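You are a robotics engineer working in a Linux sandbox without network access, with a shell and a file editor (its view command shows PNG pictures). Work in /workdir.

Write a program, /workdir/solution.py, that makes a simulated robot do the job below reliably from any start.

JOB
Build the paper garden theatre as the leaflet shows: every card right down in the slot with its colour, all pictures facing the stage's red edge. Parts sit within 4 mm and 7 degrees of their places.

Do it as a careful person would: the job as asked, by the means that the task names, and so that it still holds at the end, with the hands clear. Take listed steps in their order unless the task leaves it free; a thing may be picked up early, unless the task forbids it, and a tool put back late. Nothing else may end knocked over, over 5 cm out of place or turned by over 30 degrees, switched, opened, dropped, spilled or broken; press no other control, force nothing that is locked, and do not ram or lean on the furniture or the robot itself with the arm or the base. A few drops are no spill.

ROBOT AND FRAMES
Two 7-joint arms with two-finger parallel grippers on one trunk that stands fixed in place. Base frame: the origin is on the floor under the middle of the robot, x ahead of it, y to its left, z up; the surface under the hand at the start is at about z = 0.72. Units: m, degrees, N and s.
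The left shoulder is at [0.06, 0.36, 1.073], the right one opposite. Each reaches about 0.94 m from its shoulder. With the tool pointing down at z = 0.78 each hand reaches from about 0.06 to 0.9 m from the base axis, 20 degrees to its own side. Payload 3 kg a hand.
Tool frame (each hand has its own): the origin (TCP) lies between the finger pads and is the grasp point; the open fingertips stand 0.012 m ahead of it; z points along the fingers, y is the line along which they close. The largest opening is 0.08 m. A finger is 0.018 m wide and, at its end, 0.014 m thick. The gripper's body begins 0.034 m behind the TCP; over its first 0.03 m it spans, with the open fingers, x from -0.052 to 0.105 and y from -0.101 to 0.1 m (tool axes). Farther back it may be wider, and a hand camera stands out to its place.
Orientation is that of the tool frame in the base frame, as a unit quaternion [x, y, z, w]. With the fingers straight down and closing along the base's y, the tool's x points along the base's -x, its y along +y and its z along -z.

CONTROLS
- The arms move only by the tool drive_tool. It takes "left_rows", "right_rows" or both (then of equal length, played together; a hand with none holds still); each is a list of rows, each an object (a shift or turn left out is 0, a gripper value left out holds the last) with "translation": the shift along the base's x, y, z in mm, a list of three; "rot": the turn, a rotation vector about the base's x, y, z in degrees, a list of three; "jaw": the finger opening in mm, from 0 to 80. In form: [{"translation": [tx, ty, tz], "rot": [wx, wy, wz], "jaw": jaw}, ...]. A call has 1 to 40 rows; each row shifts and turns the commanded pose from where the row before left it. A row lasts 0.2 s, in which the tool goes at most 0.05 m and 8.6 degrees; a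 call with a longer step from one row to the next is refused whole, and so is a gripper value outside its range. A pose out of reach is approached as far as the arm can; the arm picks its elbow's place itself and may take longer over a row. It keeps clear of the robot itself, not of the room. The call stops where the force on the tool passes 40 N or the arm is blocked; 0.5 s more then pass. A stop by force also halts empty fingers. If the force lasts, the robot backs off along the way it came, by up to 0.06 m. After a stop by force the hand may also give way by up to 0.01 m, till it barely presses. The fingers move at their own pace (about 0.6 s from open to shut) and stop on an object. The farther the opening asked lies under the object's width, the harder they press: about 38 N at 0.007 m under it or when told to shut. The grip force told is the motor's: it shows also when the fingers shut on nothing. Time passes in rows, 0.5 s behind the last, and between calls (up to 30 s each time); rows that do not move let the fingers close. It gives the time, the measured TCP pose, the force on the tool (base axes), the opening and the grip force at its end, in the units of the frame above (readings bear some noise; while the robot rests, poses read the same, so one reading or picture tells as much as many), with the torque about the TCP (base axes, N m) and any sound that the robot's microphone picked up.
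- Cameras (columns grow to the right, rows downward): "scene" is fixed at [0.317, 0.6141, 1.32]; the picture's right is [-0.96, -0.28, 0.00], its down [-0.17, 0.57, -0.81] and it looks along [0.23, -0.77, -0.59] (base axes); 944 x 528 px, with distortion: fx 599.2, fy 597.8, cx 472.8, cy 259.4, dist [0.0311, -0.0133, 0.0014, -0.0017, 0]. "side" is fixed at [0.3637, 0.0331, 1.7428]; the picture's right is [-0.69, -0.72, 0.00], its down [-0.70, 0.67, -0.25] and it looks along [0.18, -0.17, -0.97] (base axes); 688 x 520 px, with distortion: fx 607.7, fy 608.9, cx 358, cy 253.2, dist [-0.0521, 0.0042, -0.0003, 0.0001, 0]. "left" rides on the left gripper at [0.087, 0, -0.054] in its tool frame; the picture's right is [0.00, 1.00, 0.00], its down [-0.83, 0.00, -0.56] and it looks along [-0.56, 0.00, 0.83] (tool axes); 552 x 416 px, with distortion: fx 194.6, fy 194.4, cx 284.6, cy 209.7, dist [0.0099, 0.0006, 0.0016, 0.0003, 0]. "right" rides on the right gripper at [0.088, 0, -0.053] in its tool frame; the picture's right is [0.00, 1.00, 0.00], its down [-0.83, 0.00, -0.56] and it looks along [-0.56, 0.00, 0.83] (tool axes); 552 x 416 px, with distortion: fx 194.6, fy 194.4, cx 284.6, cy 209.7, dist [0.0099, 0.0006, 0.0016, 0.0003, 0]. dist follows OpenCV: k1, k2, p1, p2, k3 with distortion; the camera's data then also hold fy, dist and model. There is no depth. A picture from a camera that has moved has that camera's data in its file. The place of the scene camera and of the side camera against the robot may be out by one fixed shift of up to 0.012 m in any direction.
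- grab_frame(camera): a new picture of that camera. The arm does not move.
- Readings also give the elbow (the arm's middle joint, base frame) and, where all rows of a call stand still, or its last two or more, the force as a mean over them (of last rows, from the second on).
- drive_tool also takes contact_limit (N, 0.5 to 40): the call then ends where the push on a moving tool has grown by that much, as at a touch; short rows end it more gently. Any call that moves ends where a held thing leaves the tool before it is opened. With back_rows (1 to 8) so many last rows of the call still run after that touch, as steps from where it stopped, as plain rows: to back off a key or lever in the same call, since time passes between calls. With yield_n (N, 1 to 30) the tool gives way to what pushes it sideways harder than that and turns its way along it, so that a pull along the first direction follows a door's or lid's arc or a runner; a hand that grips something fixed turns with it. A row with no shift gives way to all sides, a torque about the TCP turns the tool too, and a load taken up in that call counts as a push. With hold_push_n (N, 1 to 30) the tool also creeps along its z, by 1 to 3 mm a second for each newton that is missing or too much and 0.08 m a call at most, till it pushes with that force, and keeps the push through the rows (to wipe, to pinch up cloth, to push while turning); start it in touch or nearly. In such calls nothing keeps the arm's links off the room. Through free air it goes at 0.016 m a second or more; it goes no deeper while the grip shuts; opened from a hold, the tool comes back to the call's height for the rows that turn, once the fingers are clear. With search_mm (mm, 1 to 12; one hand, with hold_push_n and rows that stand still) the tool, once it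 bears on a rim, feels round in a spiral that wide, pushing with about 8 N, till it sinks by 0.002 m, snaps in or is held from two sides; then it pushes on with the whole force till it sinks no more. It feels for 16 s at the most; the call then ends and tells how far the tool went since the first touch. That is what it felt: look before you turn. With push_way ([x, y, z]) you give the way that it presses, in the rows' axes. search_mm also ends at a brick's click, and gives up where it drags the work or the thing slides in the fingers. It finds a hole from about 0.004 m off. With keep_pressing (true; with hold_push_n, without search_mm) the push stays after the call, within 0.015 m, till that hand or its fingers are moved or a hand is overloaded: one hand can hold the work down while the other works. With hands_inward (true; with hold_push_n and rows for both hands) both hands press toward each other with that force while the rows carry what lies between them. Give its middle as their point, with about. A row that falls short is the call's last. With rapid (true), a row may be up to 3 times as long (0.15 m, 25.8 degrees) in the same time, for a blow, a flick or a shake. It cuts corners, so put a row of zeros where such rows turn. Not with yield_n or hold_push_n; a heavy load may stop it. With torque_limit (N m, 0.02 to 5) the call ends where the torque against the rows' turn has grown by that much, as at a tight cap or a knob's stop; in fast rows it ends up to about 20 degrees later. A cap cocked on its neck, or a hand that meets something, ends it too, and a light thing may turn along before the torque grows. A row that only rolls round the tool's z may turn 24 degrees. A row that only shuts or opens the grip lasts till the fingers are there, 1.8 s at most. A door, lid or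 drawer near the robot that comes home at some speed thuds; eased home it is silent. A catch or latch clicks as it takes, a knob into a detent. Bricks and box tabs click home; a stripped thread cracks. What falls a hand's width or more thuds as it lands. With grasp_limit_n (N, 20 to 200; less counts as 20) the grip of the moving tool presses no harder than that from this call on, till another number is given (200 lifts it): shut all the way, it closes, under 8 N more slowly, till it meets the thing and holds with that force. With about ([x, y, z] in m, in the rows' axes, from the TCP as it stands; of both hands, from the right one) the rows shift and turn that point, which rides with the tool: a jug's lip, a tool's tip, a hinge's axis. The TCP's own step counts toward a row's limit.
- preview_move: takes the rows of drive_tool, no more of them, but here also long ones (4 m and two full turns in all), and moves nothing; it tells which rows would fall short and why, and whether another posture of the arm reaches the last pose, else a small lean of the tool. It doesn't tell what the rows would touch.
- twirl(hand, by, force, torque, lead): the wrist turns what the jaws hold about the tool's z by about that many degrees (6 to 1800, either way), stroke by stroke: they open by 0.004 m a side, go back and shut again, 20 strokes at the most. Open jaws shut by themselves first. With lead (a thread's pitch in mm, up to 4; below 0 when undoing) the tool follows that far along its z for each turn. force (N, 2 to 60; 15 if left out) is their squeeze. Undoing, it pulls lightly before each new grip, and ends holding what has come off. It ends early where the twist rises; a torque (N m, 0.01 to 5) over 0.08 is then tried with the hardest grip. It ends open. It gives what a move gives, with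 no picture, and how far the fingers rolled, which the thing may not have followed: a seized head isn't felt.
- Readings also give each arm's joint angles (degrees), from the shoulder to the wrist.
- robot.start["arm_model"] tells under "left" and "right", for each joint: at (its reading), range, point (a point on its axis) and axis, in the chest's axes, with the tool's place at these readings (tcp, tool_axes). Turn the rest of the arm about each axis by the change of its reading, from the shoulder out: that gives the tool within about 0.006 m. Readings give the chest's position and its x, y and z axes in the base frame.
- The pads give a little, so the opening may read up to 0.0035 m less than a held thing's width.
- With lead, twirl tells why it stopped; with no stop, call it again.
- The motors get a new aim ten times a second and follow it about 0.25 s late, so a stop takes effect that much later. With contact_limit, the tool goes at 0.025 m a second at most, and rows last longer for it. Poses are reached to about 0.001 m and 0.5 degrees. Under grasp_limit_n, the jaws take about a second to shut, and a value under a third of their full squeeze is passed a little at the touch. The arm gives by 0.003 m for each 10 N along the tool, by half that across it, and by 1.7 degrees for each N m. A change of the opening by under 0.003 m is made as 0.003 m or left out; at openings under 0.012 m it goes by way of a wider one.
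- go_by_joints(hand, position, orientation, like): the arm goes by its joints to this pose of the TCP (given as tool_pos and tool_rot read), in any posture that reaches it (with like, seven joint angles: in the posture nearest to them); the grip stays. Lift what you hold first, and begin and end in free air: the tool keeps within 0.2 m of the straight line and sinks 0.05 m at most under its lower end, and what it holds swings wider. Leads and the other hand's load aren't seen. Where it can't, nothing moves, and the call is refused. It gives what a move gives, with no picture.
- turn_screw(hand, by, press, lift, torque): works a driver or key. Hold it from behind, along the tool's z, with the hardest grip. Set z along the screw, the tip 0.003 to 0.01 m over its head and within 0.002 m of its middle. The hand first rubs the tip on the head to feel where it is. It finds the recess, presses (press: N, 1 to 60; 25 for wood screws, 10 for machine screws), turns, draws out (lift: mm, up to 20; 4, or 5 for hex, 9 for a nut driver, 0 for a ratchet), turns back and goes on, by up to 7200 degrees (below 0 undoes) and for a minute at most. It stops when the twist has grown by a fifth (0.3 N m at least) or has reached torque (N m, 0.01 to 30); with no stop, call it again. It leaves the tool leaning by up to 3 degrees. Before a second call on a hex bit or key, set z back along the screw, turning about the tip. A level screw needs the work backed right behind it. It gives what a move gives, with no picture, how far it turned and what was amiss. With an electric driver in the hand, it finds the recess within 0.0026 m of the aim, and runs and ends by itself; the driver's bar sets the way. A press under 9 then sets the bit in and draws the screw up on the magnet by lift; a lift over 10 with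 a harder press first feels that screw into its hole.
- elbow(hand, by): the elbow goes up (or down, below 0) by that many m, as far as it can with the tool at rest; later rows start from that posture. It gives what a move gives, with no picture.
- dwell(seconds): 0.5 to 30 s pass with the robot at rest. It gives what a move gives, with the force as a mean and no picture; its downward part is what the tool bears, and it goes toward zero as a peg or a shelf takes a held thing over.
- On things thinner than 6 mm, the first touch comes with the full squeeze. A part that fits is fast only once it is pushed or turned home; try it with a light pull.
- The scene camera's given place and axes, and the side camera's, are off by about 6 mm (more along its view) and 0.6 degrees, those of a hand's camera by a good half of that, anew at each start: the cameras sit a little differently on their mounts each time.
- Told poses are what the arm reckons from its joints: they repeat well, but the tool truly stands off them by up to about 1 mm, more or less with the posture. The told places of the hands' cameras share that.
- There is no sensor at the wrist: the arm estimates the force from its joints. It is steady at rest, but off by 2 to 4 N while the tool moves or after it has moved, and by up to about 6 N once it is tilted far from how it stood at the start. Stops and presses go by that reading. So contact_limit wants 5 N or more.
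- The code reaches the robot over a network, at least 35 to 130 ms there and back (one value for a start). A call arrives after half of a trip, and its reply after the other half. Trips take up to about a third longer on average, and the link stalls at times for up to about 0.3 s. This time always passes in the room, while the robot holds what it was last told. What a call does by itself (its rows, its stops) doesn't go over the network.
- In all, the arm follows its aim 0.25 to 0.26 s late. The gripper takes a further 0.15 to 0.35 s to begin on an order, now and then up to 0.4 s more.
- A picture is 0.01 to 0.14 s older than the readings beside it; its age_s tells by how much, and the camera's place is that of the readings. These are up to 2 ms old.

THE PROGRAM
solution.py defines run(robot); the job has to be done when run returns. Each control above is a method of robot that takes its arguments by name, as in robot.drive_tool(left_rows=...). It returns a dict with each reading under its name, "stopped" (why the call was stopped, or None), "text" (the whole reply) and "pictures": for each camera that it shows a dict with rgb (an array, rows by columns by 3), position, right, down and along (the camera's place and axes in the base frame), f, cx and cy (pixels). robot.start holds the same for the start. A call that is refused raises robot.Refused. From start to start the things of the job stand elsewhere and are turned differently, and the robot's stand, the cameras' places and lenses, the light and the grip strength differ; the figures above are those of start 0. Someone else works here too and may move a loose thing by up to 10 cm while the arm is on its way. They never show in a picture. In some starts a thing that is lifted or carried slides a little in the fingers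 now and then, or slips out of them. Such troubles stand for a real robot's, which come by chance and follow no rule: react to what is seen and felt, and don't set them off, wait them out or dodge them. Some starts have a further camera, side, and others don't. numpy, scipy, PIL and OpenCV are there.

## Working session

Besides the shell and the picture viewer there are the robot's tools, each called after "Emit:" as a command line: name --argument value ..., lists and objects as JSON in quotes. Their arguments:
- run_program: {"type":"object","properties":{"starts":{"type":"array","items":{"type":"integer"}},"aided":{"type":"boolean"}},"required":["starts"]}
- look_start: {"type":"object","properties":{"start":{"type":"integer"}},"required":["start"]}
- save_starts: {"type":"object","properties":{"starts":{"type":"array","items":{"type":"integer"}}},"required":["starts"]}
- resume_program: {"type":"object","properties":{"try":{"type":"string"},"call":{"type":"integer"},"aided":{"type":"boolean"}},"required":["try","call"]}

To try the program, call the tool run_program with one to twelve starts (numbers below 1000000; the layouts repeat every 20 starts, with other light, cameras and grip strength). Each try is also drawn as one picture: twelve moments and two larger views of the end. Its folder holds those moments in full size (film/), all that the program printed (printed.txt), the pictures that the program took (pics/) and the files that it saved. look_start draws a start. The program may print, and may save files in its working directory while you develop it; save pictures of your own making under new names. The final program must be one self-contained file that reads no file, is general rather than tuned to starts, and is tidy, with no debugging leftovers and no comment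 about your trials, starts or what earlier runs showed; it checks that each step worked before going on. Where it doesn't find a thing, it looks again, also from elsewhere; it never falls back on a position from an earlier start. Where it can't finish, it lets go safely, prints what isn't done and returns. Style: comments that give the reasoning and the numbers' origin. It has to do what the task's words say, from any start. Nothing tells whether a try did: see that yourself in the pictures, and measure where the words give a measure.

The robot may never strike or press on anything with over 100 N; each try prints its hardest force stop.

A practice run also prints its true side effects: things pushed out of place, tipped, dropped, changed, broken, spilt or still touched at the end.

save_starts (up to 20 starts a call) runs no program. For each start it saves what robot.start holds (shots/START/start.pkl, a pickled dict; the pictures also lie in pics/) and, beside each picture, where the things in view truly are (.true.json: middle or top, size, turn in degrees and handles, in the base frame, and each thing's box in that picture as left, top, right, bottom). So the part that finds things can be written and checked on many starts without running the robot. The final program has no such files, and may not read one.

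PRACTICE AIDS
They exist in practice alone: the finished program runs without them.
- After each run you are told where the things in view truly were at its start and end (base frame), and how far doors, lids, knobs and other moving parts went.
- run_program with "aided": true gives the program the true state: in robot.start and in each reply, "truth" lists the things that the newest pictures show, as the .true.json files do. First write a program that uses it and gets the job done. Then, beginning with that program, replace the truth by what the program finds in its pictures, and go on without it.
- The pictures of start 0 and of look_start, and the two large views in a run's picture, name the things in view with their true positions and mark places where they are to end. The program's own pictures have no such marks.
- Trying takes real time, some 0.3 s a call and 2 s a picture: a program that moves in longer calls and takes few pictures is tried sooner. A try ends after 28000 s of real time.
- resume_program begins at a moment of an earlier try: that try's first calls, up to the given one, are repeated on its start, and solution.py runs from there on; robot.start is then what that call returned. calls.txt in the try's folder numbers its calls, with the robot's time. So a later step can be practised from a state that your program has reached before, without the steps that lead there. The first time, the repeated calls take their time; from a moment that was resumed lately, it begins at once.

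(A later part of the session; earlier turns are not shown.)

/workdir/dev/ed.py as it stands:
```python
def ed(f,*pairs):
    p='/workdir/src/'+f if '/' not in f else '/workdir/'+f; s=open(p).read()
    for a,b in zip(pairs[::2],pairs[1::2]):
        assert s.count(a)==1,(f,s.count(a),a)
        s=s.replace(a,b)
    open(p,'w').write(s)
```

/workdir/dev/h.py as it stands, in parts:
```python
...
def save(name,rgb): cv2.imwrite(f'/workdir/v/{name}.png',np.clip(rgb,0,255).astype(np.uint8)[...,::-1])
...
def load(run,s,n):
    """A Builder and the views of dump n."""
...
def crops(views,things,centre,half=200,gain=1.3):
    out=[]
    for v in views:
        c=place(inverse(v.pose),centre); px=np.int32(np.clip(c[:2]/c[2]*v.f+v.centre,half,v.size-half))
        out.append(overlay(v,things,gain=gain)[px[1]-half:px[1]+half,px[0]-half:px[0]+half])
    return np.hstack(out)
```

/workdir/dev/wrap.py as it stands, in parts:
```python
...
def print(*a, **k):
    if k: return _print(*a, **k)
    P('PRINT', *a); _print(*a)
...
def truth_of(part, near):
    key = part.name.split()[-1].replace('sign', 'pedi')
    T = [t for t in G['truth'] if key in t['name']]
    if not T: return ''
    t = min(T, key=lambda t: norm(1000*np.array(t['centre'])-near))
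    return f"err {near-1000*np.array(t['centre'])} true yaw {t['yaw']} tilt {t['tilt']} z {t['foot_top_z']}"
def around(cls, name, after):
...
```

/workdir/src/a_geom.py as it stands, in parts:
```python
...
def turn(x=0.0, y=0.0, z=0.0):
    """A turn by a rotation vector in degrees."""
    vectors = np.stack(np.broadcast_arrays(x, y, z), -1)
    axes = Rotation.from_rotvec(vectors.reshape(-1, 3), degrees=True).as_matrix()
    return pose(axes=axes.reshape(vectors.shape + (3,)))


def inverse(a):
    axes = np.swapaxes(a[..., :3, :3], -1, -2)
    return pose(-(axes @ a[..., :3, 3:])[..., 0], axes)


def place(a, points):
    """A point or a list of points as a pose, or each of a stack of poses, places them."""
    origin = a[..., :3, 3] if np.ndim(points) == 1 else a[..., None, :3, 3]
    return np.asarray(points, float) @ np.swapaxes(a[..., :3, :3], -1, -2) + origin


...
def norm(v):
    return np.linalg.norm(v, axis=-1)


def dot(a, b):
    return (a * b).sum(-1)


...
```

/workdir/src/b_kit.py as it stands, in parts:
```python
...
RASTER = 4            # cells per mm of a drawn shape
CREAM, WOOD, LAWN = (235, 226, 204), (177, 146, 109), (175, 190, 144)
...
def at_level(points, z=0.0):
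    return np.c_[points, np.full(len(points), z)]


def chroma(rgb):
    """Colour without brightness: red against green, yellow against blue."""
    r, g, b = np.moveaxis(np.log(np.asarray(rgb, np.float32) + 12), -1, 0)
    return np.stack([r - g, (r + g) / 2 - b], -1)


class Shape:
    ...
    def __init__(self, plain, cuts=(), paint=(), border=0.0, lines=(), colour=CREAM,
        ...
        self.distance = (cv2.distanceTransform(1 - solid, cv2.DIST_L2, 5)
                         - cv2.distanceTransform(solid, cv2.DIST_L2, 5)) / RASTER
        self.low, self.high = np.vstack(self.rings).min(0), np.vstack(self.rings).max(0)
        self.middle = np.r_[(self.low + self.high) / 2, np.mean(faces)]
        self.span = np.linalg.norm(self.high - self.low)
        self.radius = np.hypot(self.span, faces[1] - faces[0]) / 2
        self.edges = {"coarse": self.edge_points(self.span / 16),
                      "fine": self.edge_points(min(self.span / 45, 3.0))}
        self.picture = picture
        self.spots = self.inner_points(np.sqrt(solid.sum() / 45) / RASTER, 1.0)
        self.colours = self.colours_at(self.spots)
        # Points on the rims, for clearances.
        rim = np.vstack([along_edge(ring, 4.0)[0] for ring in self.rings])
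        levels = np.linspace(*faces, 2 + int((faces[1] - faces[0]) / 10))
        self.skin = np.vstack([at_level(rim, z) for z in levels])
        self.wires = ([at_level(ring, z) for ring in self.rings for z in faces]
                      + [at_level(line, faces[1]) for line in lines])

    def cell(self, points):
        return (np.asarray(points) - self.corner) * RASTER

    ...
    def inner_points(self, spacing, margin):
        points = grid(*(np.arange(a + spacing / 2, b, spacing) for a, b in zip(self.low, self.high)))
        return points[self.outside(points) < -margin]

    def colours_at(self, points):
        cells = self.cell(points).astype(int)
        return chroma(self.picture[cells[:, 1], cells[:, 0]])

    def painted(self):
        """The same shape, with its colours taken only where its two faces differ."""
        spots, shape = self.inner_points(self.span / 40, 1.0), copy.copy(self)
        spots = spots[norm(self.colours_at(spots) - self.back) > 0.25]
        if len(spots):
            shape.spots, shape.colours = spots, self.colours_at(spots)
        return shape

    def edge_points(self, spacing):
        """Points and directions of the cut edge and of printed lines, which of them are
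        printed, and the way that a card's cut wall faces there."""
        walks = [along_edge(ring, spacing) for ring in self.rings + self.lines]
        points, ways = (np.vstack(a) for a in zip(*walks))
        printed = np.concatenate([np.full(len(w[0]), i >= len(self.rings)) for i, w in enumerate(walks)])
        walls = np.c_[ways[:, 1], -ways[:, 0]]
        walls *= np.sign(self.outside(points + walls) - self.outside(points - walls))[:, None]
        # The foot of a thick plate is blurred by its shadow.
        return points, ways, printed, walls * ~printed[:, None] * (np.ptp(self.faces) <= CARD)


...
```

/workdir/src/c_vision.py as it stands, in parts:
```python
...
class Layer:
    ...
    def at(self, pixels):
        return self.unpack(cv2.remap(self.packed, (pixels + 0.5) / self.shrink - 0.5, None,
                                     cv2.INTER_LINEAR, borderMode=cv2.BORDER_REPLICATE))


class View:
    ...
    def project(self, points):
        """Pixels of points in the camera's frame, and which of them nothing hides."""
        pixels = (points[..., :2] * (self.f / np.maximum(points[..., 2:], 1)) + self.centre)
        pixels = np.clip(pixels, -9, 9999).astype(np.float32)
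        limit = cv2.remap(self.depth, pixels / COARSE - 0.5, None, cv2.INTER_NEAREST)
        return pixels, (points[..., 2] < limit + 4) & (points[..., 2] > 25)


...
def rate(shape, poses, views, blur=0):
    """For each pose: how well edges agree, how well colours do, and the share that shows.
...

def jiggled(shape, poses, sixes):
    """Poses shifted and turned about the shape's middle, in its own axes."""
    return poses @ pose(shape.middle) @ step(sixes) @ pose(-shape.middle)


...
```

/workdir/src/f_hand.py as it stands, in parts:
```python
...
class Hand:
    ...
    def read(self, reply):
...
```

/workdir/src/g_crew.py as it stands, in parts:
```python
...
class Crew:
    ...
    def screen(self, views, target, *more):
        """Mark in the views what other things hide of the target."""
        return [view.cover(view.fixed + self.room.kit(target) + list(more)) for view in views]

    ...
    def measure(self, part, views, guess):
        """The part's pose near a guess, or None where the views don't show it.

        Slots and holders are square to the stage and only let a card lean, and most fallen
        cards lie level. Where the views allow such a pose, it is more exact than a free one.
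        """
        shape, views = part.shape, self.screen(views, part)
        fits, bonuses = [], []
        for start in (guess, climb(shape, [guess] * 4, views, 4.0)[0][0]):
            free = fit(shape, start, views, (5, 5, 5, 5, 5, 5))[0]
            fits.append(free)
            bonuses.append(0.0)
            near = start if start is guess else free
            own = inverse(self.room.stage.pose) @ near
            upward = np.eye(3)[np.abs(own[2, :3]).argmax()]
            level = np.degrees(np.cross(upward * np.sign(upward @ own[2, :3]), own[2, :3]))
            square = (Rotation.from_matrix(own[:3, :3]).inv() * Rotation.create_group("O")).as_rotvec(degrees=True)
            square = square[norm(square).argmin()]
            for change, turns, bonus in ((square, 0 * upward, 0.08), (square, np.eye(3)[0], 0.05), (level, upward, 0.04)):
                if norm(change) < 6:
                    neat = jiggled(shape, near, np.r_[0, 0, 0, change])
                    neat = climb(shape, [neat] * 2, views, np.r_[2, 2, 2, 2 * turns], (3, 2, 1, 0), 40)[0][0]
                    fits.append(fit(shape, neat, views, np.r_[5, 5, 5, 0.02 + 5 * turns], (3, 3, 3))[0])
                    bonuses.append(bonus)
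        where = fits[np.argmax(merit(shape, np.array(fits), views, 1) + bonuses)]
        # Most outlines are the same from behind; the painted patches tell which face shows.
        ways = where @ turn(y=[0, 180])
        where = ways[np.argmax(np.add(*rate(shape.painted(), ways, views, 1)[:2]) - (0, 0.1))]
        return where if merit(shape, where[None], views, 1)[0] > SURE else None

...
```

```bash
cd /workdir; python3 dev/dig.py 23 | grep -v "left comb None : R.3 m"; echo; grep -n "" runs/023_start108/log.txt | sed -n '55,200p' | grep -v "elbow\| lift" | sed -E 's/true yaw/y/; s/ +/ /g; s/clock:.*//' | cut -c1-190 | head -75
```

```text
== 3_start107
  HOME tulip None : Rl3 @242<left hand has no free way> Rr3 took s1
  HOME purple arch None : Rr3 took s0 @562<purple arch is 1.1 mm and 180.0 degrees off> Rr3
  HOME right comb None : Rl3 @615UNWT Rl3 took s8 s4 s0
  END 547 MB 171 cpu @714<The theatre is built.>
== 3_start108
  HOME tulip None : Rr3 Rr3 @265STOP:force took s2
  CLEAR daisy rose : Rr3 Rr3 took @305STOP:slip @305<slip> t90 Rr16>l3
  END 572 MB 249 cpu Rr3 took noreg @386<stage is not where it was> @392STOP:slip @392<toadstool slipped out of right hand> t54 Rr3 took noreg @442<stage is not where it was> @462UNWF @469UNWF @476UNWF t1 Rr3 noreg @488<s
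== 3_start112
  HOME purple arch None : Rl3 took s0 @577<purple arch is 0.9 mm and 180.0 degrees off> Rr3
  END 592 MB 181 cpu @719<The theatre is built.>
== 3_start113
  END 561 MB 182 cpu @727<The theatre is built.>
== 3_start116
  HOME toadstool None : Rr3 took @349STOP:slip @349<slip> Rr3 took s1
  HOME rose None : Rl3 @409<left hand has no free way> Rr3 took s1
  HOME purple arch None : Rr3 took s1 @611<purple arch is 0.7 mm and 180.0 degrees off> Rr3
  END 576 MB 199 cpu @769<The theatre is built.>
== 3_start118
  HOME tree None : Rr3 Rr3 took s16 @191<tree doesn't go into its slot> @201UNWT @217UNWT m21:3 Rr3 s1
  HOME gate None : Rr3 took @493STOP:slip @493<slip> Rr3 took s0
  END 610 MB 237 cpu Rl3>r3 Rl3>r3 took @585STOP:slip @585<backdrop slipped out of left hand> t55 @614<there is no way to get backdrop> @619<there is no way to get backdrop> @623<there is no way to get backdrop> @627<ther

55:[241 411s 647r] sink 1.4 [-0.4 0.5] [0.1, 1.8, 1.0] err [0. 0.5 0.5] y -89.0 tilt 0 z [0.732, 0.795]
56:[250 420s 656r] measure 31 lupin [-0.2 -0.7 0.1 0. -0. -0. ] e0.57 c0.59 v0.87 [0.86, 0.71] err [0.3 1.2 0.5] y -90.0 tilt 0 z [0.73, 0.793]
57:[250 420s 656r] HOME lupin None
58:[250 420s 657r] route tulip right(-3,55) z[ 0. -1. 0.] w3 t-3 T0 32 blockers [] 0cpu
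59:[257 430s 664r] measure 33 tulip [ 1.3 -1.6 1.3 -0. 0.8 0. ] e0.48 c0.63 v0.90 [0.72, 0.77] err [-0.2 0.6 0.4] y -90.0 tilt 0 z [0.726, 0.787]
60:[257 430s 665r] route tulip right(-3,55) z[ 0. -1. 0.] w3 t-3 T0 34 blockers [] 0cpu
61:[260 434s 668r] measure 35 tulip [-0. 0.2 -0.2 0. -0. -0. ] e0.47 c0.62 v0.90 [0.72, 0.75, 0.35] err [0. 0.7 0.6] y -90.0 tilt 0 z [0.726, 0.787]
62:[265 444s 678r] STOP right stopped in row 1 (right hand): the force on the tool passed its limit at 40 N (the readings are None [ 417.2 -374.3 782.3] [-1.3, 1.4, 1.1] 0.0028
64:[268 449s 691r] took tulip jaw 2.8 [ 0. 0. -0.4 0. -0.1 0. ] [-120.9, -13.4, 127.6, 159.3, 37.1, 18.3, -118.9] err [0.7 0.3 4. ] y -90.0 tilt 2 z [0.748, 0.81]
65:[272 454s 703r] register 36 True [560.44, -169.56, 744.75, 0.02, -0.05, 0.21] [-0.1, -0.8, 0.4, 0.0, 0.0, 0.0] e0.75
66:[277 462s 719r] STOP right stopped in row 5 (right hand): the force on the tool changed by as much as was asked; the comma None [ 545.2 -203.1 789.4] [-1.0, 1.7, 1.7] 0.0028
67:[277 462s 719r] sink 2.3 [-0.3 -0.2] [-1.0, 1.7, 1.7] err [0.3 1. 3.7] y -89.0 tilt 1 z [0.73, 0.791]
68:[285 470s 728r] measure 37 tulip [-0.2 -1.4 0.1 0. -0. 0. ] e0.50 c0.58 v0.92 [0.79, 0.66] err [-0.5 0.4 0.1] y -90.0 tilt 0 z [0.73, 0.791]
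69:[285 470s 728r] HOME tulip None
70:[285 470s 729r] route daisy right(3,55) z[ 0. -1. 0.] w3 t0 T0 38 blockers [] 1cpu
73:[293 482s 738r] measure 39 daisy [-0.6 -1.6 1.4 -0. 0. -0. ] e0.44 c0.41 v0.94 [0.6, 0.59] err [0.1 1.2 0.8] y -90.0 tilt 0 z [0.726, 0.788]
74:[293 482s 739r] route daisy right(3,55) z[ 0. -1. 0.] w3 t0 T0 40 blockers [] 1cpu
75:[296 487s 743r] measure 41 daisy [-0. 0. 0. -0. 0. -0.] e0.44 c0.40 v0.94 [0.59, 0.59, 0.15] err [0.1 1.2 0.8] y -90.0 tilt 0 z [0.726, 0.788]
77:[303 500s 767r] took daisy jaw 3.1 [-0.2 0. -0.5 0. 0.2 0. ] [-126.0, -17.8, 124.0, 157.6, 50.3, 18.7, -139.9] err [0.1 0.9 0.8] y -90.0 tilt 0 z [0.751, 0.813]
78:[305 503s 778r] STOP right stopped in row 6 (right hand): the held thing left the tool; the commanded pose is now the meas None [ 469.9 -318.5 857.2] [-0.3, 2.1, 0.8] 0.0
79:[305 503s 778r] PRINT the daisy slipped out of the right hand; looking again
81:[312 511s 786r] register 42 True [560.91, -168.92, 744.57, 0.03, -0.04, 0.21] [0.5, 0.6, -0.2, 0.0, 0.0, 0.0] e0.76
82:[325 527s 816r] spot 43 daisy [0.81, 0.8, 0.8, 0.8, 0.78] err [-0.3 0.8 2. ] y -97.0 tilt 90 z [0.726, 0.729]
83:[330 551s 829r] measure 44 daisy [ 0.2 -0. -0. 0.6 -0.9 0.2] e0.59 c0.48 v0.91 [0.75, 0.68, 0.69, 0.69, 0.74, 0.62, 0.76, 0.76] err [-0.3 0.8 1.7] y -97.0 tilt 90 z [0.726, 0.729]
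84:[330 551s 848r] route daisy right(0,2) z[0. 0. 1.] w16 t-0 > left(3,58) z[-0.3 -0.9 0. ] w3 t0 T0 45 blockers ['toadstool', 'rose'] 18cpu
85:[330 551s 848r] CLEAR daisy rose
86:[330 551s 850r] route rose right(0,46) z[ 0.2 -1. 0. ] w3 t0 T0 46 blockers [] 1cpu
88:[336 581s 865r] measure 47 rose [ 0.2 -1.3 1.7 0. 1.1 0. ] e0.56 c0.57 v0.92 [0.72, 0.86] err [-0.5 0.7 1.6] y -90.0 tilt 0 z [0.726, 0.787]
89:[336 581s 866r] route rose right(0,46) z[ 0.2 -1. 0. ] w3 t0 T0 48 blockers [] 1cpu
90:[339 586s 871r] measure 49 rose [-0. 0. -0. -0. 0. 0.] e0.57 c0.57 v0.92 [0.72, 0.86, 0.18] err [-0.5 0.7 1.7] y -90.0 tilt 0 z [0.726, 0.787]
92:[346 600s 891r] took rose jaw 3.1 [-0.3 0. -0.2 0. 0.2 -0. ] [-104.3, -19.3, 126.1, 160.0, 26.6, 13.5, -93.5] err [-0.2 1.1 1.5] y -90.0 tilt 0 z [0.751, 0.812]
93:[350 605s 906r] register 50 True [560.23, -170.08, 744.45, 0.03, -0.04, 0.16] [-0.7, -1.2, -0.1, 0.0, 0.0, -0.1] e0.51
94:[355 612s 927r] sink 1.7 [-0.3 -0.3] [-3.8, 2.0, 3.3] err [-0.4 1. 1.5] y -90.0 tilt 1 z [0.728, 0.789]
95:[364 623s 939r] measure 51 rose [-0.1 -0.7 0.6 0. -0. -0. ] e0.55 c0.53 v0.92 [0.88, 0.57] err [0.4 1.3 1.2] y -90.0 tilt 0 z [0.726, 0.787]
96:[364 623s 939r] PARKED rose None
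97:[364 623s 957r] route daisy right(0,2) z[0. 0. 1.] w16 t-0 > left(3,58) z[-0.3 -0.9 0. ] w3 t0 T0 52 blockers ['toadstool'] 18cpu
98:[364 623s 957r] CLEAR daisy toadstool
99:[364 623s 958r] route toadstool right(0,40) z[ 0. -1. 0.] w3 t0 T0 53 blockers [] 0cpu
101:[373 654s 972r] measure 54 toadstool [-0.6 -1.1 1.5 -0. 0.4 0. ] e0.63 c0.51 v0.87 [0.9, 0.78] err [-0.2 1. 0.5] y -90.0 tilt 0 z [0.726, 0.773]
103:[376 658s 975r] measure 55 toadstool [ 0. -0.1 -0.2 0. 0. -0. ] e0.64 c0.50 v0.87 [0.92, 0.76, 0.24] err [0. 1. 0.4] y -90.0 tilt 0 z [0.726, 0.773]
105:[383 672s 995r] took toadstool jaw 3.1 [-0.2 0. -0.3 0. -0.2 0. ] [-121.4, -25.6, 137.0, 145.4, 50.1, 22.6, -119.5] err [-0.4 1. 0.7] y -90.0 tilt 0 z [0.752, 0.799]
106:[386 675s 1006r] register 56 False [560.23, -170.08, 744.45, 0.03, -0.04, 0.16] [0.0, 0.0, 0.0, 0.0, 0.0, 0.0] e0.11
107:[386 675s 1006r] PRINT the stage is not where it was; looking again
108:[390 681s 1031r] register 57 True [560.36, -170.55, 743.36, 0.03, -0.04, 0.0] [0.1, -0.5, -1.1, 0.0, 0.0, -0.2] e0.78
109:[392 688s 1053r] STOP right stopped in row 4 (right hand): the held thing left the tool; the commanded pose is now the meas None [ 481.5 -392.2 825.8] [-0.8, 1.5, 1.1] 0.0
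110:[392 688s 1053r] PRINT the toadstool slipped out of the right hand; looking again
112:[399 698s 1061r] register 58 True [561.04, -169.2, 744.09, 0.04, -0.04, 0.1] [0.7, 1.3, 0.7, 0.0, -0.0, 0.1] e0.77
113:[413 717s 1092r] spot 59 toadstool [0.8, 0.8, 0.8, 0.79, 0.79] err [0.9 1. 1.9] y -100.0 tilt 54 z [0.718, 0.772]
114:[417 737s 1103r] measure 60 toadstool [ 0.5 -0.2 0.1 0.1 0. 0.8] e0.50 c0.62 v0.99 [0.51, 0.7, 0.67, 0.57, 0.74, 0.75, 0.79, 0.58] err [0.8 0.8 1.9] y -100.0 tilt 54 z [0.718, 0.772]
115:[417 737s 1103r] route toadstool right(2,43) z[-0.3 -0.9 0. ] w3 t-0 T0 61 blockers [] 0cpu
118:[425 749s 1110r] measure 62 toadstool [-0.3 -0.1 0.3 0.3 0.3 0.4] e0.64 c0.56 v1.00 [0.97, 0.79] err [0.5 1.1 1.4] y -100.0 tilt 54 z [0.718, 0.772]
121:[431 757s 1115r] measure 63 toadstool [0. 0. 0.1 0.2 1.1 0.1] e0.64 c0.56 v1.00 [0.94, 0.82, 0.3] err [0.4 1.1 1.4] y -100.0 tilt 54 z [0.718, 0.772]
123:[438 771s 1129r] took toadstool jaw 2.8 [ 0.3 0. -0.2 0. 0. 0. ] [-132.1, -27.8, 137.8, 144.1, -39.4, 25.3, -38.9] err [-0. 0.7 1.1] y -99.0 tilt 54 z [0.743, 0.797]
124:[442 775s 1141r] register 64 False [561.04, -169.2, 744.09, 0.04, -0.04, 0.1] [0.0, 0.0, 0.0, 0.0, 0.0, 0.0] e0.13
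125:[442 775s 1141r] PRINT the stage is not where it was; looking again
126:[446 782s 1158r] register 65 True [560.58, -170.4, 743.0, 0.04, -0.05, -0.01] [-0.5, -1.2, -1.1, -0.0, -0.0, -0.1] e0.78
127:[462 808s 1205r] UNWIND left False [-17.7 -6.6 70.8 145.6 -19.5 7.1 -40.8]
129:[469 813s 1212r] UNWIND left False [-17.7 -6.6 70.8 145.6 -19.5 7.1 -40.8]
131:[476 818s 1220r] UNWIND left False [-17.7 -6.6 70.8 145.6 -19.5 7.1 -40.8]
134:[481 827s 1236r] measure 69 toadstool [ 0.8 0.2 0.2 -0.5 0.7 2.9] e0.60 c0.54 v0.83 [0.77, 0.64] err [ 0.3 -0.4 -0.4] y -30.0 tilt 1 z [0.88, 0.928]
136:[485 836s 1250r] route toadstool right(3,44) z[-0.3 -0.9 0. ] w3 t0 T0 70 blockers [] 0cpu
137:[488 840s 1260r] register 71 False [560.58, -170.4, 743.0, 0.04, -0.05, -0.01] [0.0, 0.0, 0.0, 0.0, 0.0, 0.0] e0.11
138:[488 840s 1260r] PRINT the stage is not where it was; looking again
139:[492 846s 1275r] register 72 True [560.45, -170.26, 743.43, 0.03, -0.05, 0.02] [-0.1, 0.1, 0.4, -0.0, -0.0, 0.0] e0.79
140:[508 872s 1319r] UNWIND left False [-22.6 -9.2 77.4 146. -10.4 6.6 -48.4]
142:[515 877s 1327r] UNWIND left False [-22.6 -9.2 77.4 146. -10.4 6.6 -48.4]
144:[522 882s 1335r] UNWIND left False [-22.6 -9.2 77.4 146. -10.4 6.6 -48.4]
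147:[526 891s 1350r] STOP left stopped in row 9 (right hand): the held thing left the tool; the commanded pose is now the meas None [ 351.2 -103.6 919. ] [1.0, 1.7, -1.1] 0.0149
148:[526 891s 1350r] PRINT the toadstool slipped out of the right hand; looking again
149:[532 898s 1357r] register 76 True [560.25, -169.09, 744.9, 0.04, -0.04, 0.14] [-0.2, 1.2, 1.5, 0.0, 0.0, 0.1] e0.75
151:[547 919s 1388r] spot 77 toadstool [0.78, 0.78, 0.77, 0.77, 0.77] err [0.5 0.4 1.6] y -30.0 tilt 0 z [0.726, 0.773]
152:[552 942s 1402r] measure 78 toadstool [ 0.9 -0.8 0.2 -0.5 -0.1 2.2] e0.59 c0.58 v1.00 [0.35, 0.6, 0.62, 0.59, 0.58, 0.76, 0.91, 0.91] err [0.5 0.5 0.8] y -30.0 tilt 0 z [0.726, 0.773]
153:[552 942s 1402r] route toadstool right(0,40) z[ 0. -1. 0.] w3 t0 T0 79 blockers [] 0cpu
156:[561 957s 1411r] measure 80 toadstool [ 0.6 -0.5 0.5 -0. 0.4 -0. ] e0.68 c0.66 v1.00 [0.96, 0.99] err [ 0.7 -0.2 0.3] y -30.0 tilt 0 z [0.726, 0.773]
157:[563 959s 1413r] measure 81 toadstool [ 0. -0. -0.1 0. 0.1 -0. ] e0.68 c0.66 v1.00 [0.96, 0.98, 0.15] err [ 0.7 -0.2 0.2] y -30.0 tilt 0 z [0.726, 0.773]
```

```bash
cd /workdir; grep -n "" runs/023_start108/log.txt | sed -n '158,200p' | grep -v "elbow\| lift" | sed -E 's/true yaw/y/; s/ +/ /g; s/clock:.*//' | cut -c1-220 | head -20; grep -h "TRAVEL\|UNWIND" runs/023_*/log.txt | sed -E 's/ +/ /g; s/clock:.*//' | cut -c1-200; awk '$1>=190 && $1<=219' runs/023_start118/joints.txt | cut -d' ' -f1-6,11-17
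```

```text
159:[570 973s 1428r] took toadstool jaw 3.1 [-0.4 0. -0.1 0. 0.3 0. ] [-101.7, -23.8, 137.8, 147.6, 49.1, 21.3, 21.4] err [0.7 0.4 0.1] y -30.0 tilt 0 z [0.751, 0.798]
161:[576 980s 1447r] register 82 False [560.25, -169.09, 744.9, 0.04, -0.04, 0.14] [0.0, 0.0, 0.0, 0.0, 0.0, 0.0] e0.00
162:[576 980s 1447r] PRINT the stage is not where it was; looking again
163:[580 986s 1469r] register 83 True [560.38, -170.46, 743.27, 0.04, -0.05, 0.04] [0.1, -1.4, -1.6, -0.0, -0.0, -0.1] e0.78
164:[588 1007s 1522r] PRINT the left hand finds no place to look from; looking again
165:[594 1016s 1548r] register 84 True [560.53, -170.37, 743.08, 0.04, -0.04, -0.0] [0.1, 0.1, -0.2, 0.0, 0.0, -0.0] e0.75
166:[596 1024s 1569r] PRINT the left hand finds no place to look from; looking again
167:[602 1033s 1597r] register 85 True [560.46, -170.4, 742.96, 0.04, -0.04, -0.01] [-0.1, -0.0, -0.1, 0.0, 0.0, -0.0] e0.75
168:[604 1042s 1621r] PRINT the left hand finds no place to look from; looking again
169:[610 1051s 1648r] register 86 True [560.53, -170.54, 743.17, 0.04, -0.04, 0.02] [0.1, -0.1, 0.2, 0.0, 0.0, 0.0] e0.76
170:[621 1077s 1708r] STOP right stopped in row 5 (right hand): the force on the tool changed by as much as was asked; the comma None [ 433.6 -169.6 765.8] [-1.5, 1.7, 2.2] 0.0031
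171:[621 1077s 1708r] sink -0.8 [-0.4 -0.2] [-1.5, 1.7, 2.2] err [ 1.4 -0.4 -0.6] y -30.0 tilt 1 z [0.726, 0.774]
173:[625 1084s 1713r] PRINT Not done: daisy, watering can, toadstool, rose, gate, backdrop, green arch, yellow arch, purple arch, pink arch, right comb, left comb, sign
174:[625 1084s 1713r] END 572 MB 249 cpu
[242 435s 613r] TRAVEL the left hand has no free way [ 353. -378.3 814.8 36.1 136. -13.5] [ 414.8 -325. 835.9 -127.5 -127. 0. ] [ 353. -378.3 814.8 36.1 136. -13.5] [76.4, 55.4, -9.7, 80.3, -54.0, 22.
[615 1066s 1422r] UNWIND right True [-12.6 -24.8 2.3 144.7 1.4 55.5 -1.1]
[462 808s 1205r] UNWIND left False [-17.7 -6.6 70.8 145.6 -19.5 7.1 -40.8]
[462 808s 1205r] TRAVEL the left hand doesn't get there [427.5 -57.9 972.2 36.8 136.3 -13.4] [ 297.9 -115. 932.4 145.6 -84. 25.7] [375.6 -79.9 992.4 126. 81.5 13.7] [-17.7, -6.6, 70.8, 145.6, -19.5, 7
[469 813s 1212r] UNWIND left False [-17.7 -6.6 70.8 145.6 -19.5 7.1 -40.8]
[469 813s 1212r] TRAVEL the left hand doesn't get there [375.6 -79.9 992.4 126. 81.5 13.7] [403.4 -3.3 964.6 166.5 -44.6 29.4] [375.6 -79.9 992.4 126. 81.5 13.7] [-17.7, -6.6, 70.8, 145.6, -19.5, 7.1,
[476 818s 1220r] UNWIND left False [-17.7 -6.6 70.8 145.6 -19.5 7.1 -40.8]
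[476 818s 1220r] TRAVEL the left hand doesn't get there [375.6 -79.9 992.4 126. 81.5 13.7] [ 327.3 -218.8 921.7 36.4 136. -13.3] [375.6 -79.9 992.4 126. 81.5 13.7] [-17.7, -6.6, 70.8, 145.6, -19.5, 7.
[508 872s 1319r] UNWIND left False [-22.6 -9.2 77.4 146. -10.4 6.6 -48.4]
[508 872s 1319r] TRAVEL the left hand doesn't get there [425.4 -57.2 971.5 36.1 136. -13.2] [ 296.6 -115.5 931.1 145.6 -84. 25.7] [374.1 -80.6 990.8 127. 80.1 14.8] [-22.6, -9.2, 77.4, 146.0, -10.4, 6
[515 877s 1327r] UNWIND left False [-22.6 -9.2 77.4 146. -10.4 6.6 -48.4]
[515 877s 1327r] TRAVEL the left hand doesn't get there [374.1 -80.6 990.8 127. 80.1 14.8] [402.1 -3.8 963.2 166.5 -44.6 29.4] [374.1 -80.6 990.8 127. 80.1 14.8] [-22.6, -9.2, 77.4, 146.0, -10.4, 6.6,
[522 882s 1335r] UNWIND left False [-22.6 -9.2 77.4 146. -10.4 6.6 -48.4]
[522 882s 1335r] TRAVEL the left hand doesn't get there [374.1 -80.6 990.8 127. 80.1 14.8] [ 326. -219.2 920.4 36.4 136. -13.3] [374.1 -80.6 990.8 127. 80.1 14.8] [-22.6, -9.2, 77.4, 146.0, -10.4, 6.6
[409 701s 1056r] TRAVEL the left hand has no free way [ 386.8 -359.3 804.8 36.7 135.6 -13.3] [ 413.4 -309.8 833.3 -127.3 -127.1 -0. ] [ 386.8 -359.3 804.8 36.7 135.6 -13.3] [56.5, 56.5, 13.2, 79.4, -7
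[201 343s 531r] UNWIND left True [-26.1 -30.1 33.7 144.4 20. 57.8 -15.4]
[205 348s 538r] TRAVEL the left hand doesn't get there [ 420.5 449.9 1069.8 0.5 179.9 0.4] [706.3 1.4 928.8 71.6 124. -26.1] [695.5 14.9 935.6 70.2 127.1 -25.3] [-8.8, 37.5, 39.6, 109.5, 7.0, 9.7, -46
[217 362s 559r] UNWIND left True [ 26.9 -26. -15.9 144.8 -8.6 55.7 6.8]
190 d r 806.0 -56.0 800.0 10.1 71.9 21.3 47.4 -12.0 59.3 -67.9
191 d r 806.0 -57.0 818.0 9.9 69.8 21.4 48.4 -11.9 60.7 -67.5
192 d l 563.0 226.0 999.0 -30.5 -5.2 43.0 138.1 31.8 36.2 -41.7
193 d l 700.0 12.0 932.0 -8.4 38.8 39.7 108.5 9.7 9.0 -49.9
194 d l 700.0 12.0 932.0 -8.5 38.8 39.7 108.5 9.7 8.9 -49.9
195 d l 700.0 12.0 932.0 -8.5 38.8 39.7 108.5 9.7 8.9 -49.9
196 d l 642.0 95.0 968.0 -8.9 18.3 33.0 121.0 4.7 24.3 -46.5
197 d l 568.0 194.0 1031.0 -14.1 -5.1 30.9 133.2 12.2 40.6 -51.8
198 d l 471.0 266.0 1076.0 -14.8 -27.3 23.2 144.6 22.3 57.5 -60.0
199 d l 472.0 273.0 1076.0 -18.2 -27.7 26.2 144.2 20.8 58.1 -44.3
200 d l 472.0 279.0 1075.0 -21.4 -28.8 29.4 144.4 19.8 57.7 -29.2
201 d l 474.0 286.0 1075.0 -26.1 -30.1 33.7 144.4 20.0 57.8 -15.4
202 d l 590.0 142.0 1002.0 -19.0 3.5 40.3 131.9 19.7 29.0 -30.2
203 d l 696.0 15.0 936.0 -8.7 37.5 39.5 109.5 7.0 9.9 -46.2
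204 d l 695.0 15.0 936.0 -8.8 37.5 39.6 109.5 7.0 9.7 -46.2
205 d l 696.0 15.0 936.0 -8.8 37.5 39.6 109.5 7.0 9.7 -46.2
206 d l 679.0 48.0 931.0 14.5 26.8 12.6 113.2 4.5 15.7 -8.4
207 d l 662.0 82.0 926.0 37.2 23.8 -12.3 115.5 -9.7 23.3 35.0
209 d l 683.0 82.0 926.0 31.6 26.2 -7.5 111.1 -6.3 25.1 23.5
210 d l 682.0 82.0 926.0 31.6 26.2 -7.5 111.1 -6.3 25.0 23.6
211 d l 682.0 82.0 926.0 31.6 26.2 -7.5 111.1 -6.3 25.0 23.6
212 d l 634.0 165.0 999.0 28.7 8.9 -9.5 122.8 -5.3 34.9 23.0
213 d l 561.0 240.0 1051.0 26.1 -8.7 -11.4 134.3 -8.2 45.1 24.8
214 d l 477.0 300.0 1076.0 21.7 -25.7 -11.0 145.1 -12.5 55.4 28.3
215 d l 476.0 296.0 1076.0 23.4 -25.6 -12.6 144.8 -11.1 55.6 21.2
216 d l 476.0 291.0 1076.0 25.1 -25.7 -14.2 144.7 -9.9 55.8 14.0
217 d l 474.0 287.0 1076.0 26.9 -26.0 -15.9 144.8 -8.6 55.7 6.8
218 d l 657.0 185.0 1002.0 31.7 13.1 -17.3 115.5 15.2 43.4 -29.8
219 d l 844.0 81.0 926.0 21.2 56.9 -6.9 56.5 23.8 53.7 -53.7
```

```bash
cd /workdir; cat > /tmp/t.py <<'EOF'
exec(open('dev/h.py').read())
import re,collections
acc=collections.defaultdict(list); ims=[]
for s in (107,112,113,116):
  for l in open(f'runs/023_start{s}/log.txt'):
    m=re.search(r'measure (\d+) (\w+ arch|backdrop) ',l)
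    if not m: continue
    B,views,part,D=load(23,s,int(m[1])); w=D['out']
    if len(views)>2: continue
    if (inverse(B.room.stage.pose)@w)[0,2]>0: w=w@turn(y=180)
    views=B.screen(views,part); sh=part.shape.painted()
    for v in views:
        own=inverse(v.pose)@w; front=dot(own[:3,2],own[:3,3])<0
        px,shows=v.project(place(own,at_level(sh.spots))[None]); c=v.chroma.at(px)[shows]-v.white
        if shows.mean()>0.2: acc[part.name,bool(front)].append(np.r_[np.median(c,0),np.median(norm(c-np.median(c,0)))])
    if '180' in l.split(']')[1] and len(ims)<2: ims.append(crops(views,[],place(w,sh.middle),half=220))
for k in sorted(acc): print(k,len(acc[k]),np.mean(acc[k],0),np.std(acc[k],0),next(p for p in B.room.parts if p.name==k[0]).shape.colours.mean(0) if k[1] else chroma(CREAM))
save('a',np.hstack(ims))
EOF
python3 /tmp/t.py
```

```text
('backdrop', False) 6 [0.04 0.11 0.02] [0.04 0.06 0.02] [0.04 0.12]
('backdrop', True) 10 [-0.12 -0.02  0.14] [0.03 0.06 0.05] [-0.2   0.08]
('green arch', False) 6 [0.05 0.12 0.02] [0.01 0.01 0.01] [0.04 0.12]
('green arch', True) 10 [-0.16  0.29  0.06] [0.04 0.03 0.03] [-0.26  0.27]
('pink arch', False) 4 [0.05 0.11 0.03] [0.01 0.02 0.02] [0.04 0.12]
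('pink arch', True) 12 [0.32 0.23 0.15] [0.02 0.04 0.02] [0.36 0.1 ]
('purple arch', False) 7 [0.06 0.12 0.02] [0.01 0.02 0.  ] [0.04 0.12]
('purple arch', True) 15 [ 0.12 -0.01  0.1 ] [0.03 0.04 0.01] [ 0.16 -0.2 ]
('yellow arch', False) 4 [0.03 0.11 0.02] [0.04 0.03 0.02] [0.04 0.12]
('yellow arch', True) 12 [0.14 0.61 0.1 ] [0.02 0.03 0.04] [0.1  0.64]
```

View /workdir/v/a.png

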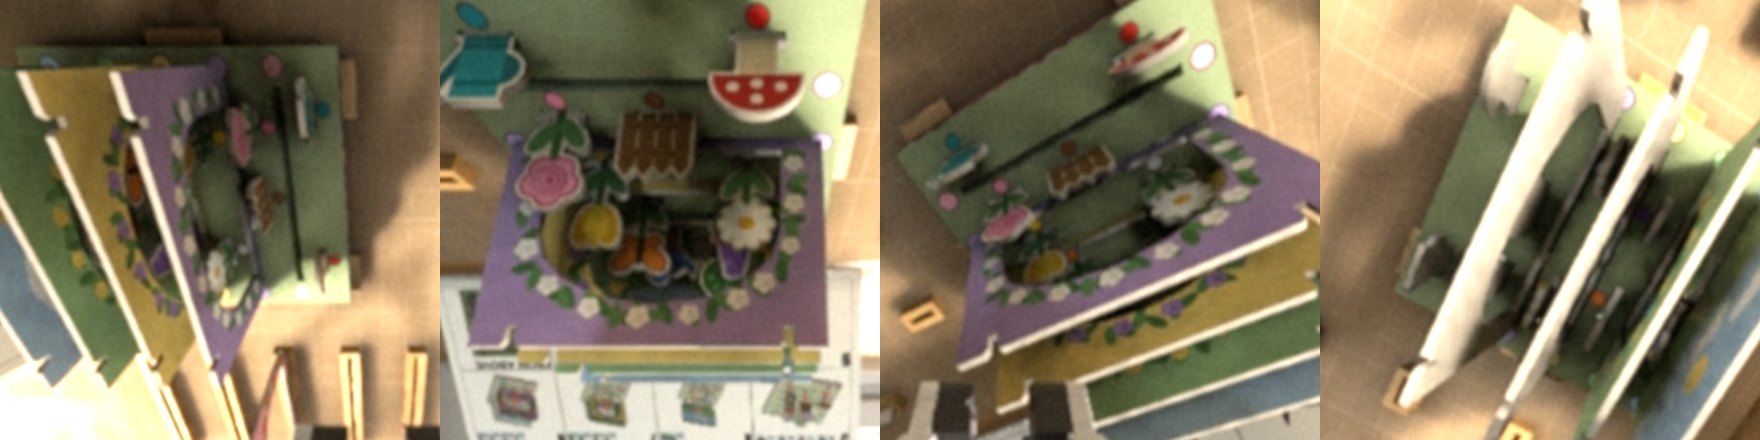

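```bash
cd /workdir; cat > /tmp/e.py <<'EOF'
exec(open('dev/ed.py').read())
s=open('src/b_kit.py').read()
a=s.index('    def colours_at(self, points):'); b=s.index('    def edge_points(self, spacing):')
open('src/b_kit.py','w').write(s[:a]+s[b:])
ed('b_kit.py','''        self.picture = picture
        self.spots = self.inner_points(np.sqrt(solid.sum() / 45) / RASTER, 1.0)
        self.colours = self.colours_at(self.spots)
''','''        colours_at = lambda points: chroma(picture[tuple(self.cell(points).astype(int).T[::-1])])
        self.spots = self.inner_points(np.sqrt(solid.sum() / 45) / RASTER, 1.0)
        self.colours = colours_at(self.spots)
        dense = self.inner_points(self.span / 40, 1.0)
        self.painted = at_level(dense[norm(colours_at(dense) - self.back) > 0.25])
''')
ed('c_vision.py','''def jiggled(shape, poses, sixes):''','''def face_vote(shape, where, views):
    """Toward 0.5 if a card's faces are as this pose has them, toward -0.5 if it is the other
    way round. Where the front is painted the back is plain, within 0.12 in any light."""
    votes, weights = 0.0, 1e-9
    for view in views if len(shape.painted) else ():
        own = inverse(view.pose) @ where
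        pixels, shows = view.project(place(own, shape.painted)[None])
        plain = norm(view.chroma.at(pixels) - view.white - shape.back) < 0.12
        middle = place(own, shape.middle)
        area = dot(own[:3, 2], middle) / norm(middle) ** 3   # above 0 from behind
        votes += ((plain - 0.5) * shows).mean() * area
        weights += max(shows.mean(), 0.3) * abs(area)
    return votes / weights


def jiggled(shape, poses, sixes):''')
ed('g_crew.py','''        # Most outlines are the same from behind; the painted patches tell which face shows.
        ways = where @ turn(y=[0, 180])
        where = ways[np.argmax(np.add(*rate(shape.painted(), ways, views, 1)[:2]) - (0, 0.1))]
''','''        # Most outlines are the same from behind.
        if face_vote(shape, where, views) < -0.2:
            where = where @ turn(y=180)
''')
EOF
python3 /tmp/e.py; cat > /tmp/t.py <<'EOF'
exec(open('dev/h.py').read())
import re,collections
acc=collections.defaultdict(list)
for s in sys.argv[1:]:
  s=int(s)
  for l in open(f'runs/023_start{s}/log.txt'):
    m=re.search(r'measure (\d+) .*\] e',l)
    if not m or 'comb' in l or 'NONE' in l: continue
    if l.split('] e')[1].count(',')!=1+l.split('] e')[1].count('z [') : continue
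    B,views,part,D=load(23,s,int(m[1])); w=D['out']
    if (inverse(B.room.stage.pose)@w)[0,2]>0.95: w=w@turn(y=180)
    acc[part.name].append(round(float(face_vote(part.shape,w,B.screen(views,part))),2))
for k in acc: print(k,sorted(acc[k]))
EOF
(export OMP_NUM_THREADS=1 OPENBLAS_NUM_THREADS=1; python3 /tmp/t.py 107 112 108 > /tmp/o0 2>&1 & python3 /tmp/t.py 113 116 118 > /tmp/o1 2>&1; wait); cat /tmp/o0 /tmp/o1 | sort | cut -c1-70
```

```text
backdrop [0.04, 0.46, 0.46, 0.48]
backdrop [0.44, 0.45, 0.45, 0.45, 0.46]
bird [0.14, 0.33, 0.38, 0.43, 0.46, 0.46]
bird [0.34, 0.42, 0.43, 0.44, 0.45, 0.46]
butterfly [0.04, 0.09, 0.31, 0.43, 0.44, 0.45]
butterfly [0.08, 0.36, 0.43, 0.43, 0.44, 0.46]
daisy [-0.03, 0.4, 0.44, 0.46, 0.46]
daisy [0.13, 0.25, 0.42, 0.44, 0.45, 0.5]
gate [0.4, 0.41, 0.48, 0.48, 0.49, 0.5, 0.5]
gate [0.43, 0.45, 0.45, 0.48]
green arch [0.39, 0.45, 0.45, 0.45]
green arch [0.43, 0.44, 0.44, 0.46]
lupin [-0.0, 0.4, 0.41, 0.44, 0.45, 0.48]
lupin [0.22, 0.3, 0.38, 0.43, 0.44, 0.45]
pink arch [0.38, 0.41, 0.42, 0.47]
pink arch [0.42, 0.43, 0.47, 0.5]
purple arch [0.19, 0.24, 0.26, 0.27, 0.34, 0.39]
purple arch [0.23, 0.25, 0.27, 0.32, 0.33]
rose [0.1, 0.13, 0.46, 0.46, 0.46, 0.46]
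rose [0.21, 0.24, 0.43, 0.44, 0.44, 0.45, 0.45]
sign [0.42, 0.45, 0.5, 0.5]
sign [0.45, 0.47, 0.48, 0.5]
toadstool [0.02, 0.1, 0.19, 0.25, 0.31, 0.47, 0.48, 0.49]
toadstool [0.05, 0.39, 0.41, 0.45, 0.45, 0.46, 0.48]
tree [0.27, 0.43, 0.47, 0.47, 0.48, 0.49]
tree [0.45, 0.46, 0.47, 0.47, 0.48, 0.48]
tulip [0.05, 0.38, 0.44, 0.45, 0.47, 0.47, 0.49]
tulip [0.06, 0.31, 0.31, 0.44, 0.47, 0.5]
watering can [0.07, 0.39, 0.47, 0.49]
watering can [0.14, 0.22, 0.45, 0.48, 0.48, 0.49]
yellow arch [0.41, 0.45, 0.46, 0.46]
yellow arch [0.44, 0.45, 0.46, 0.47]
```

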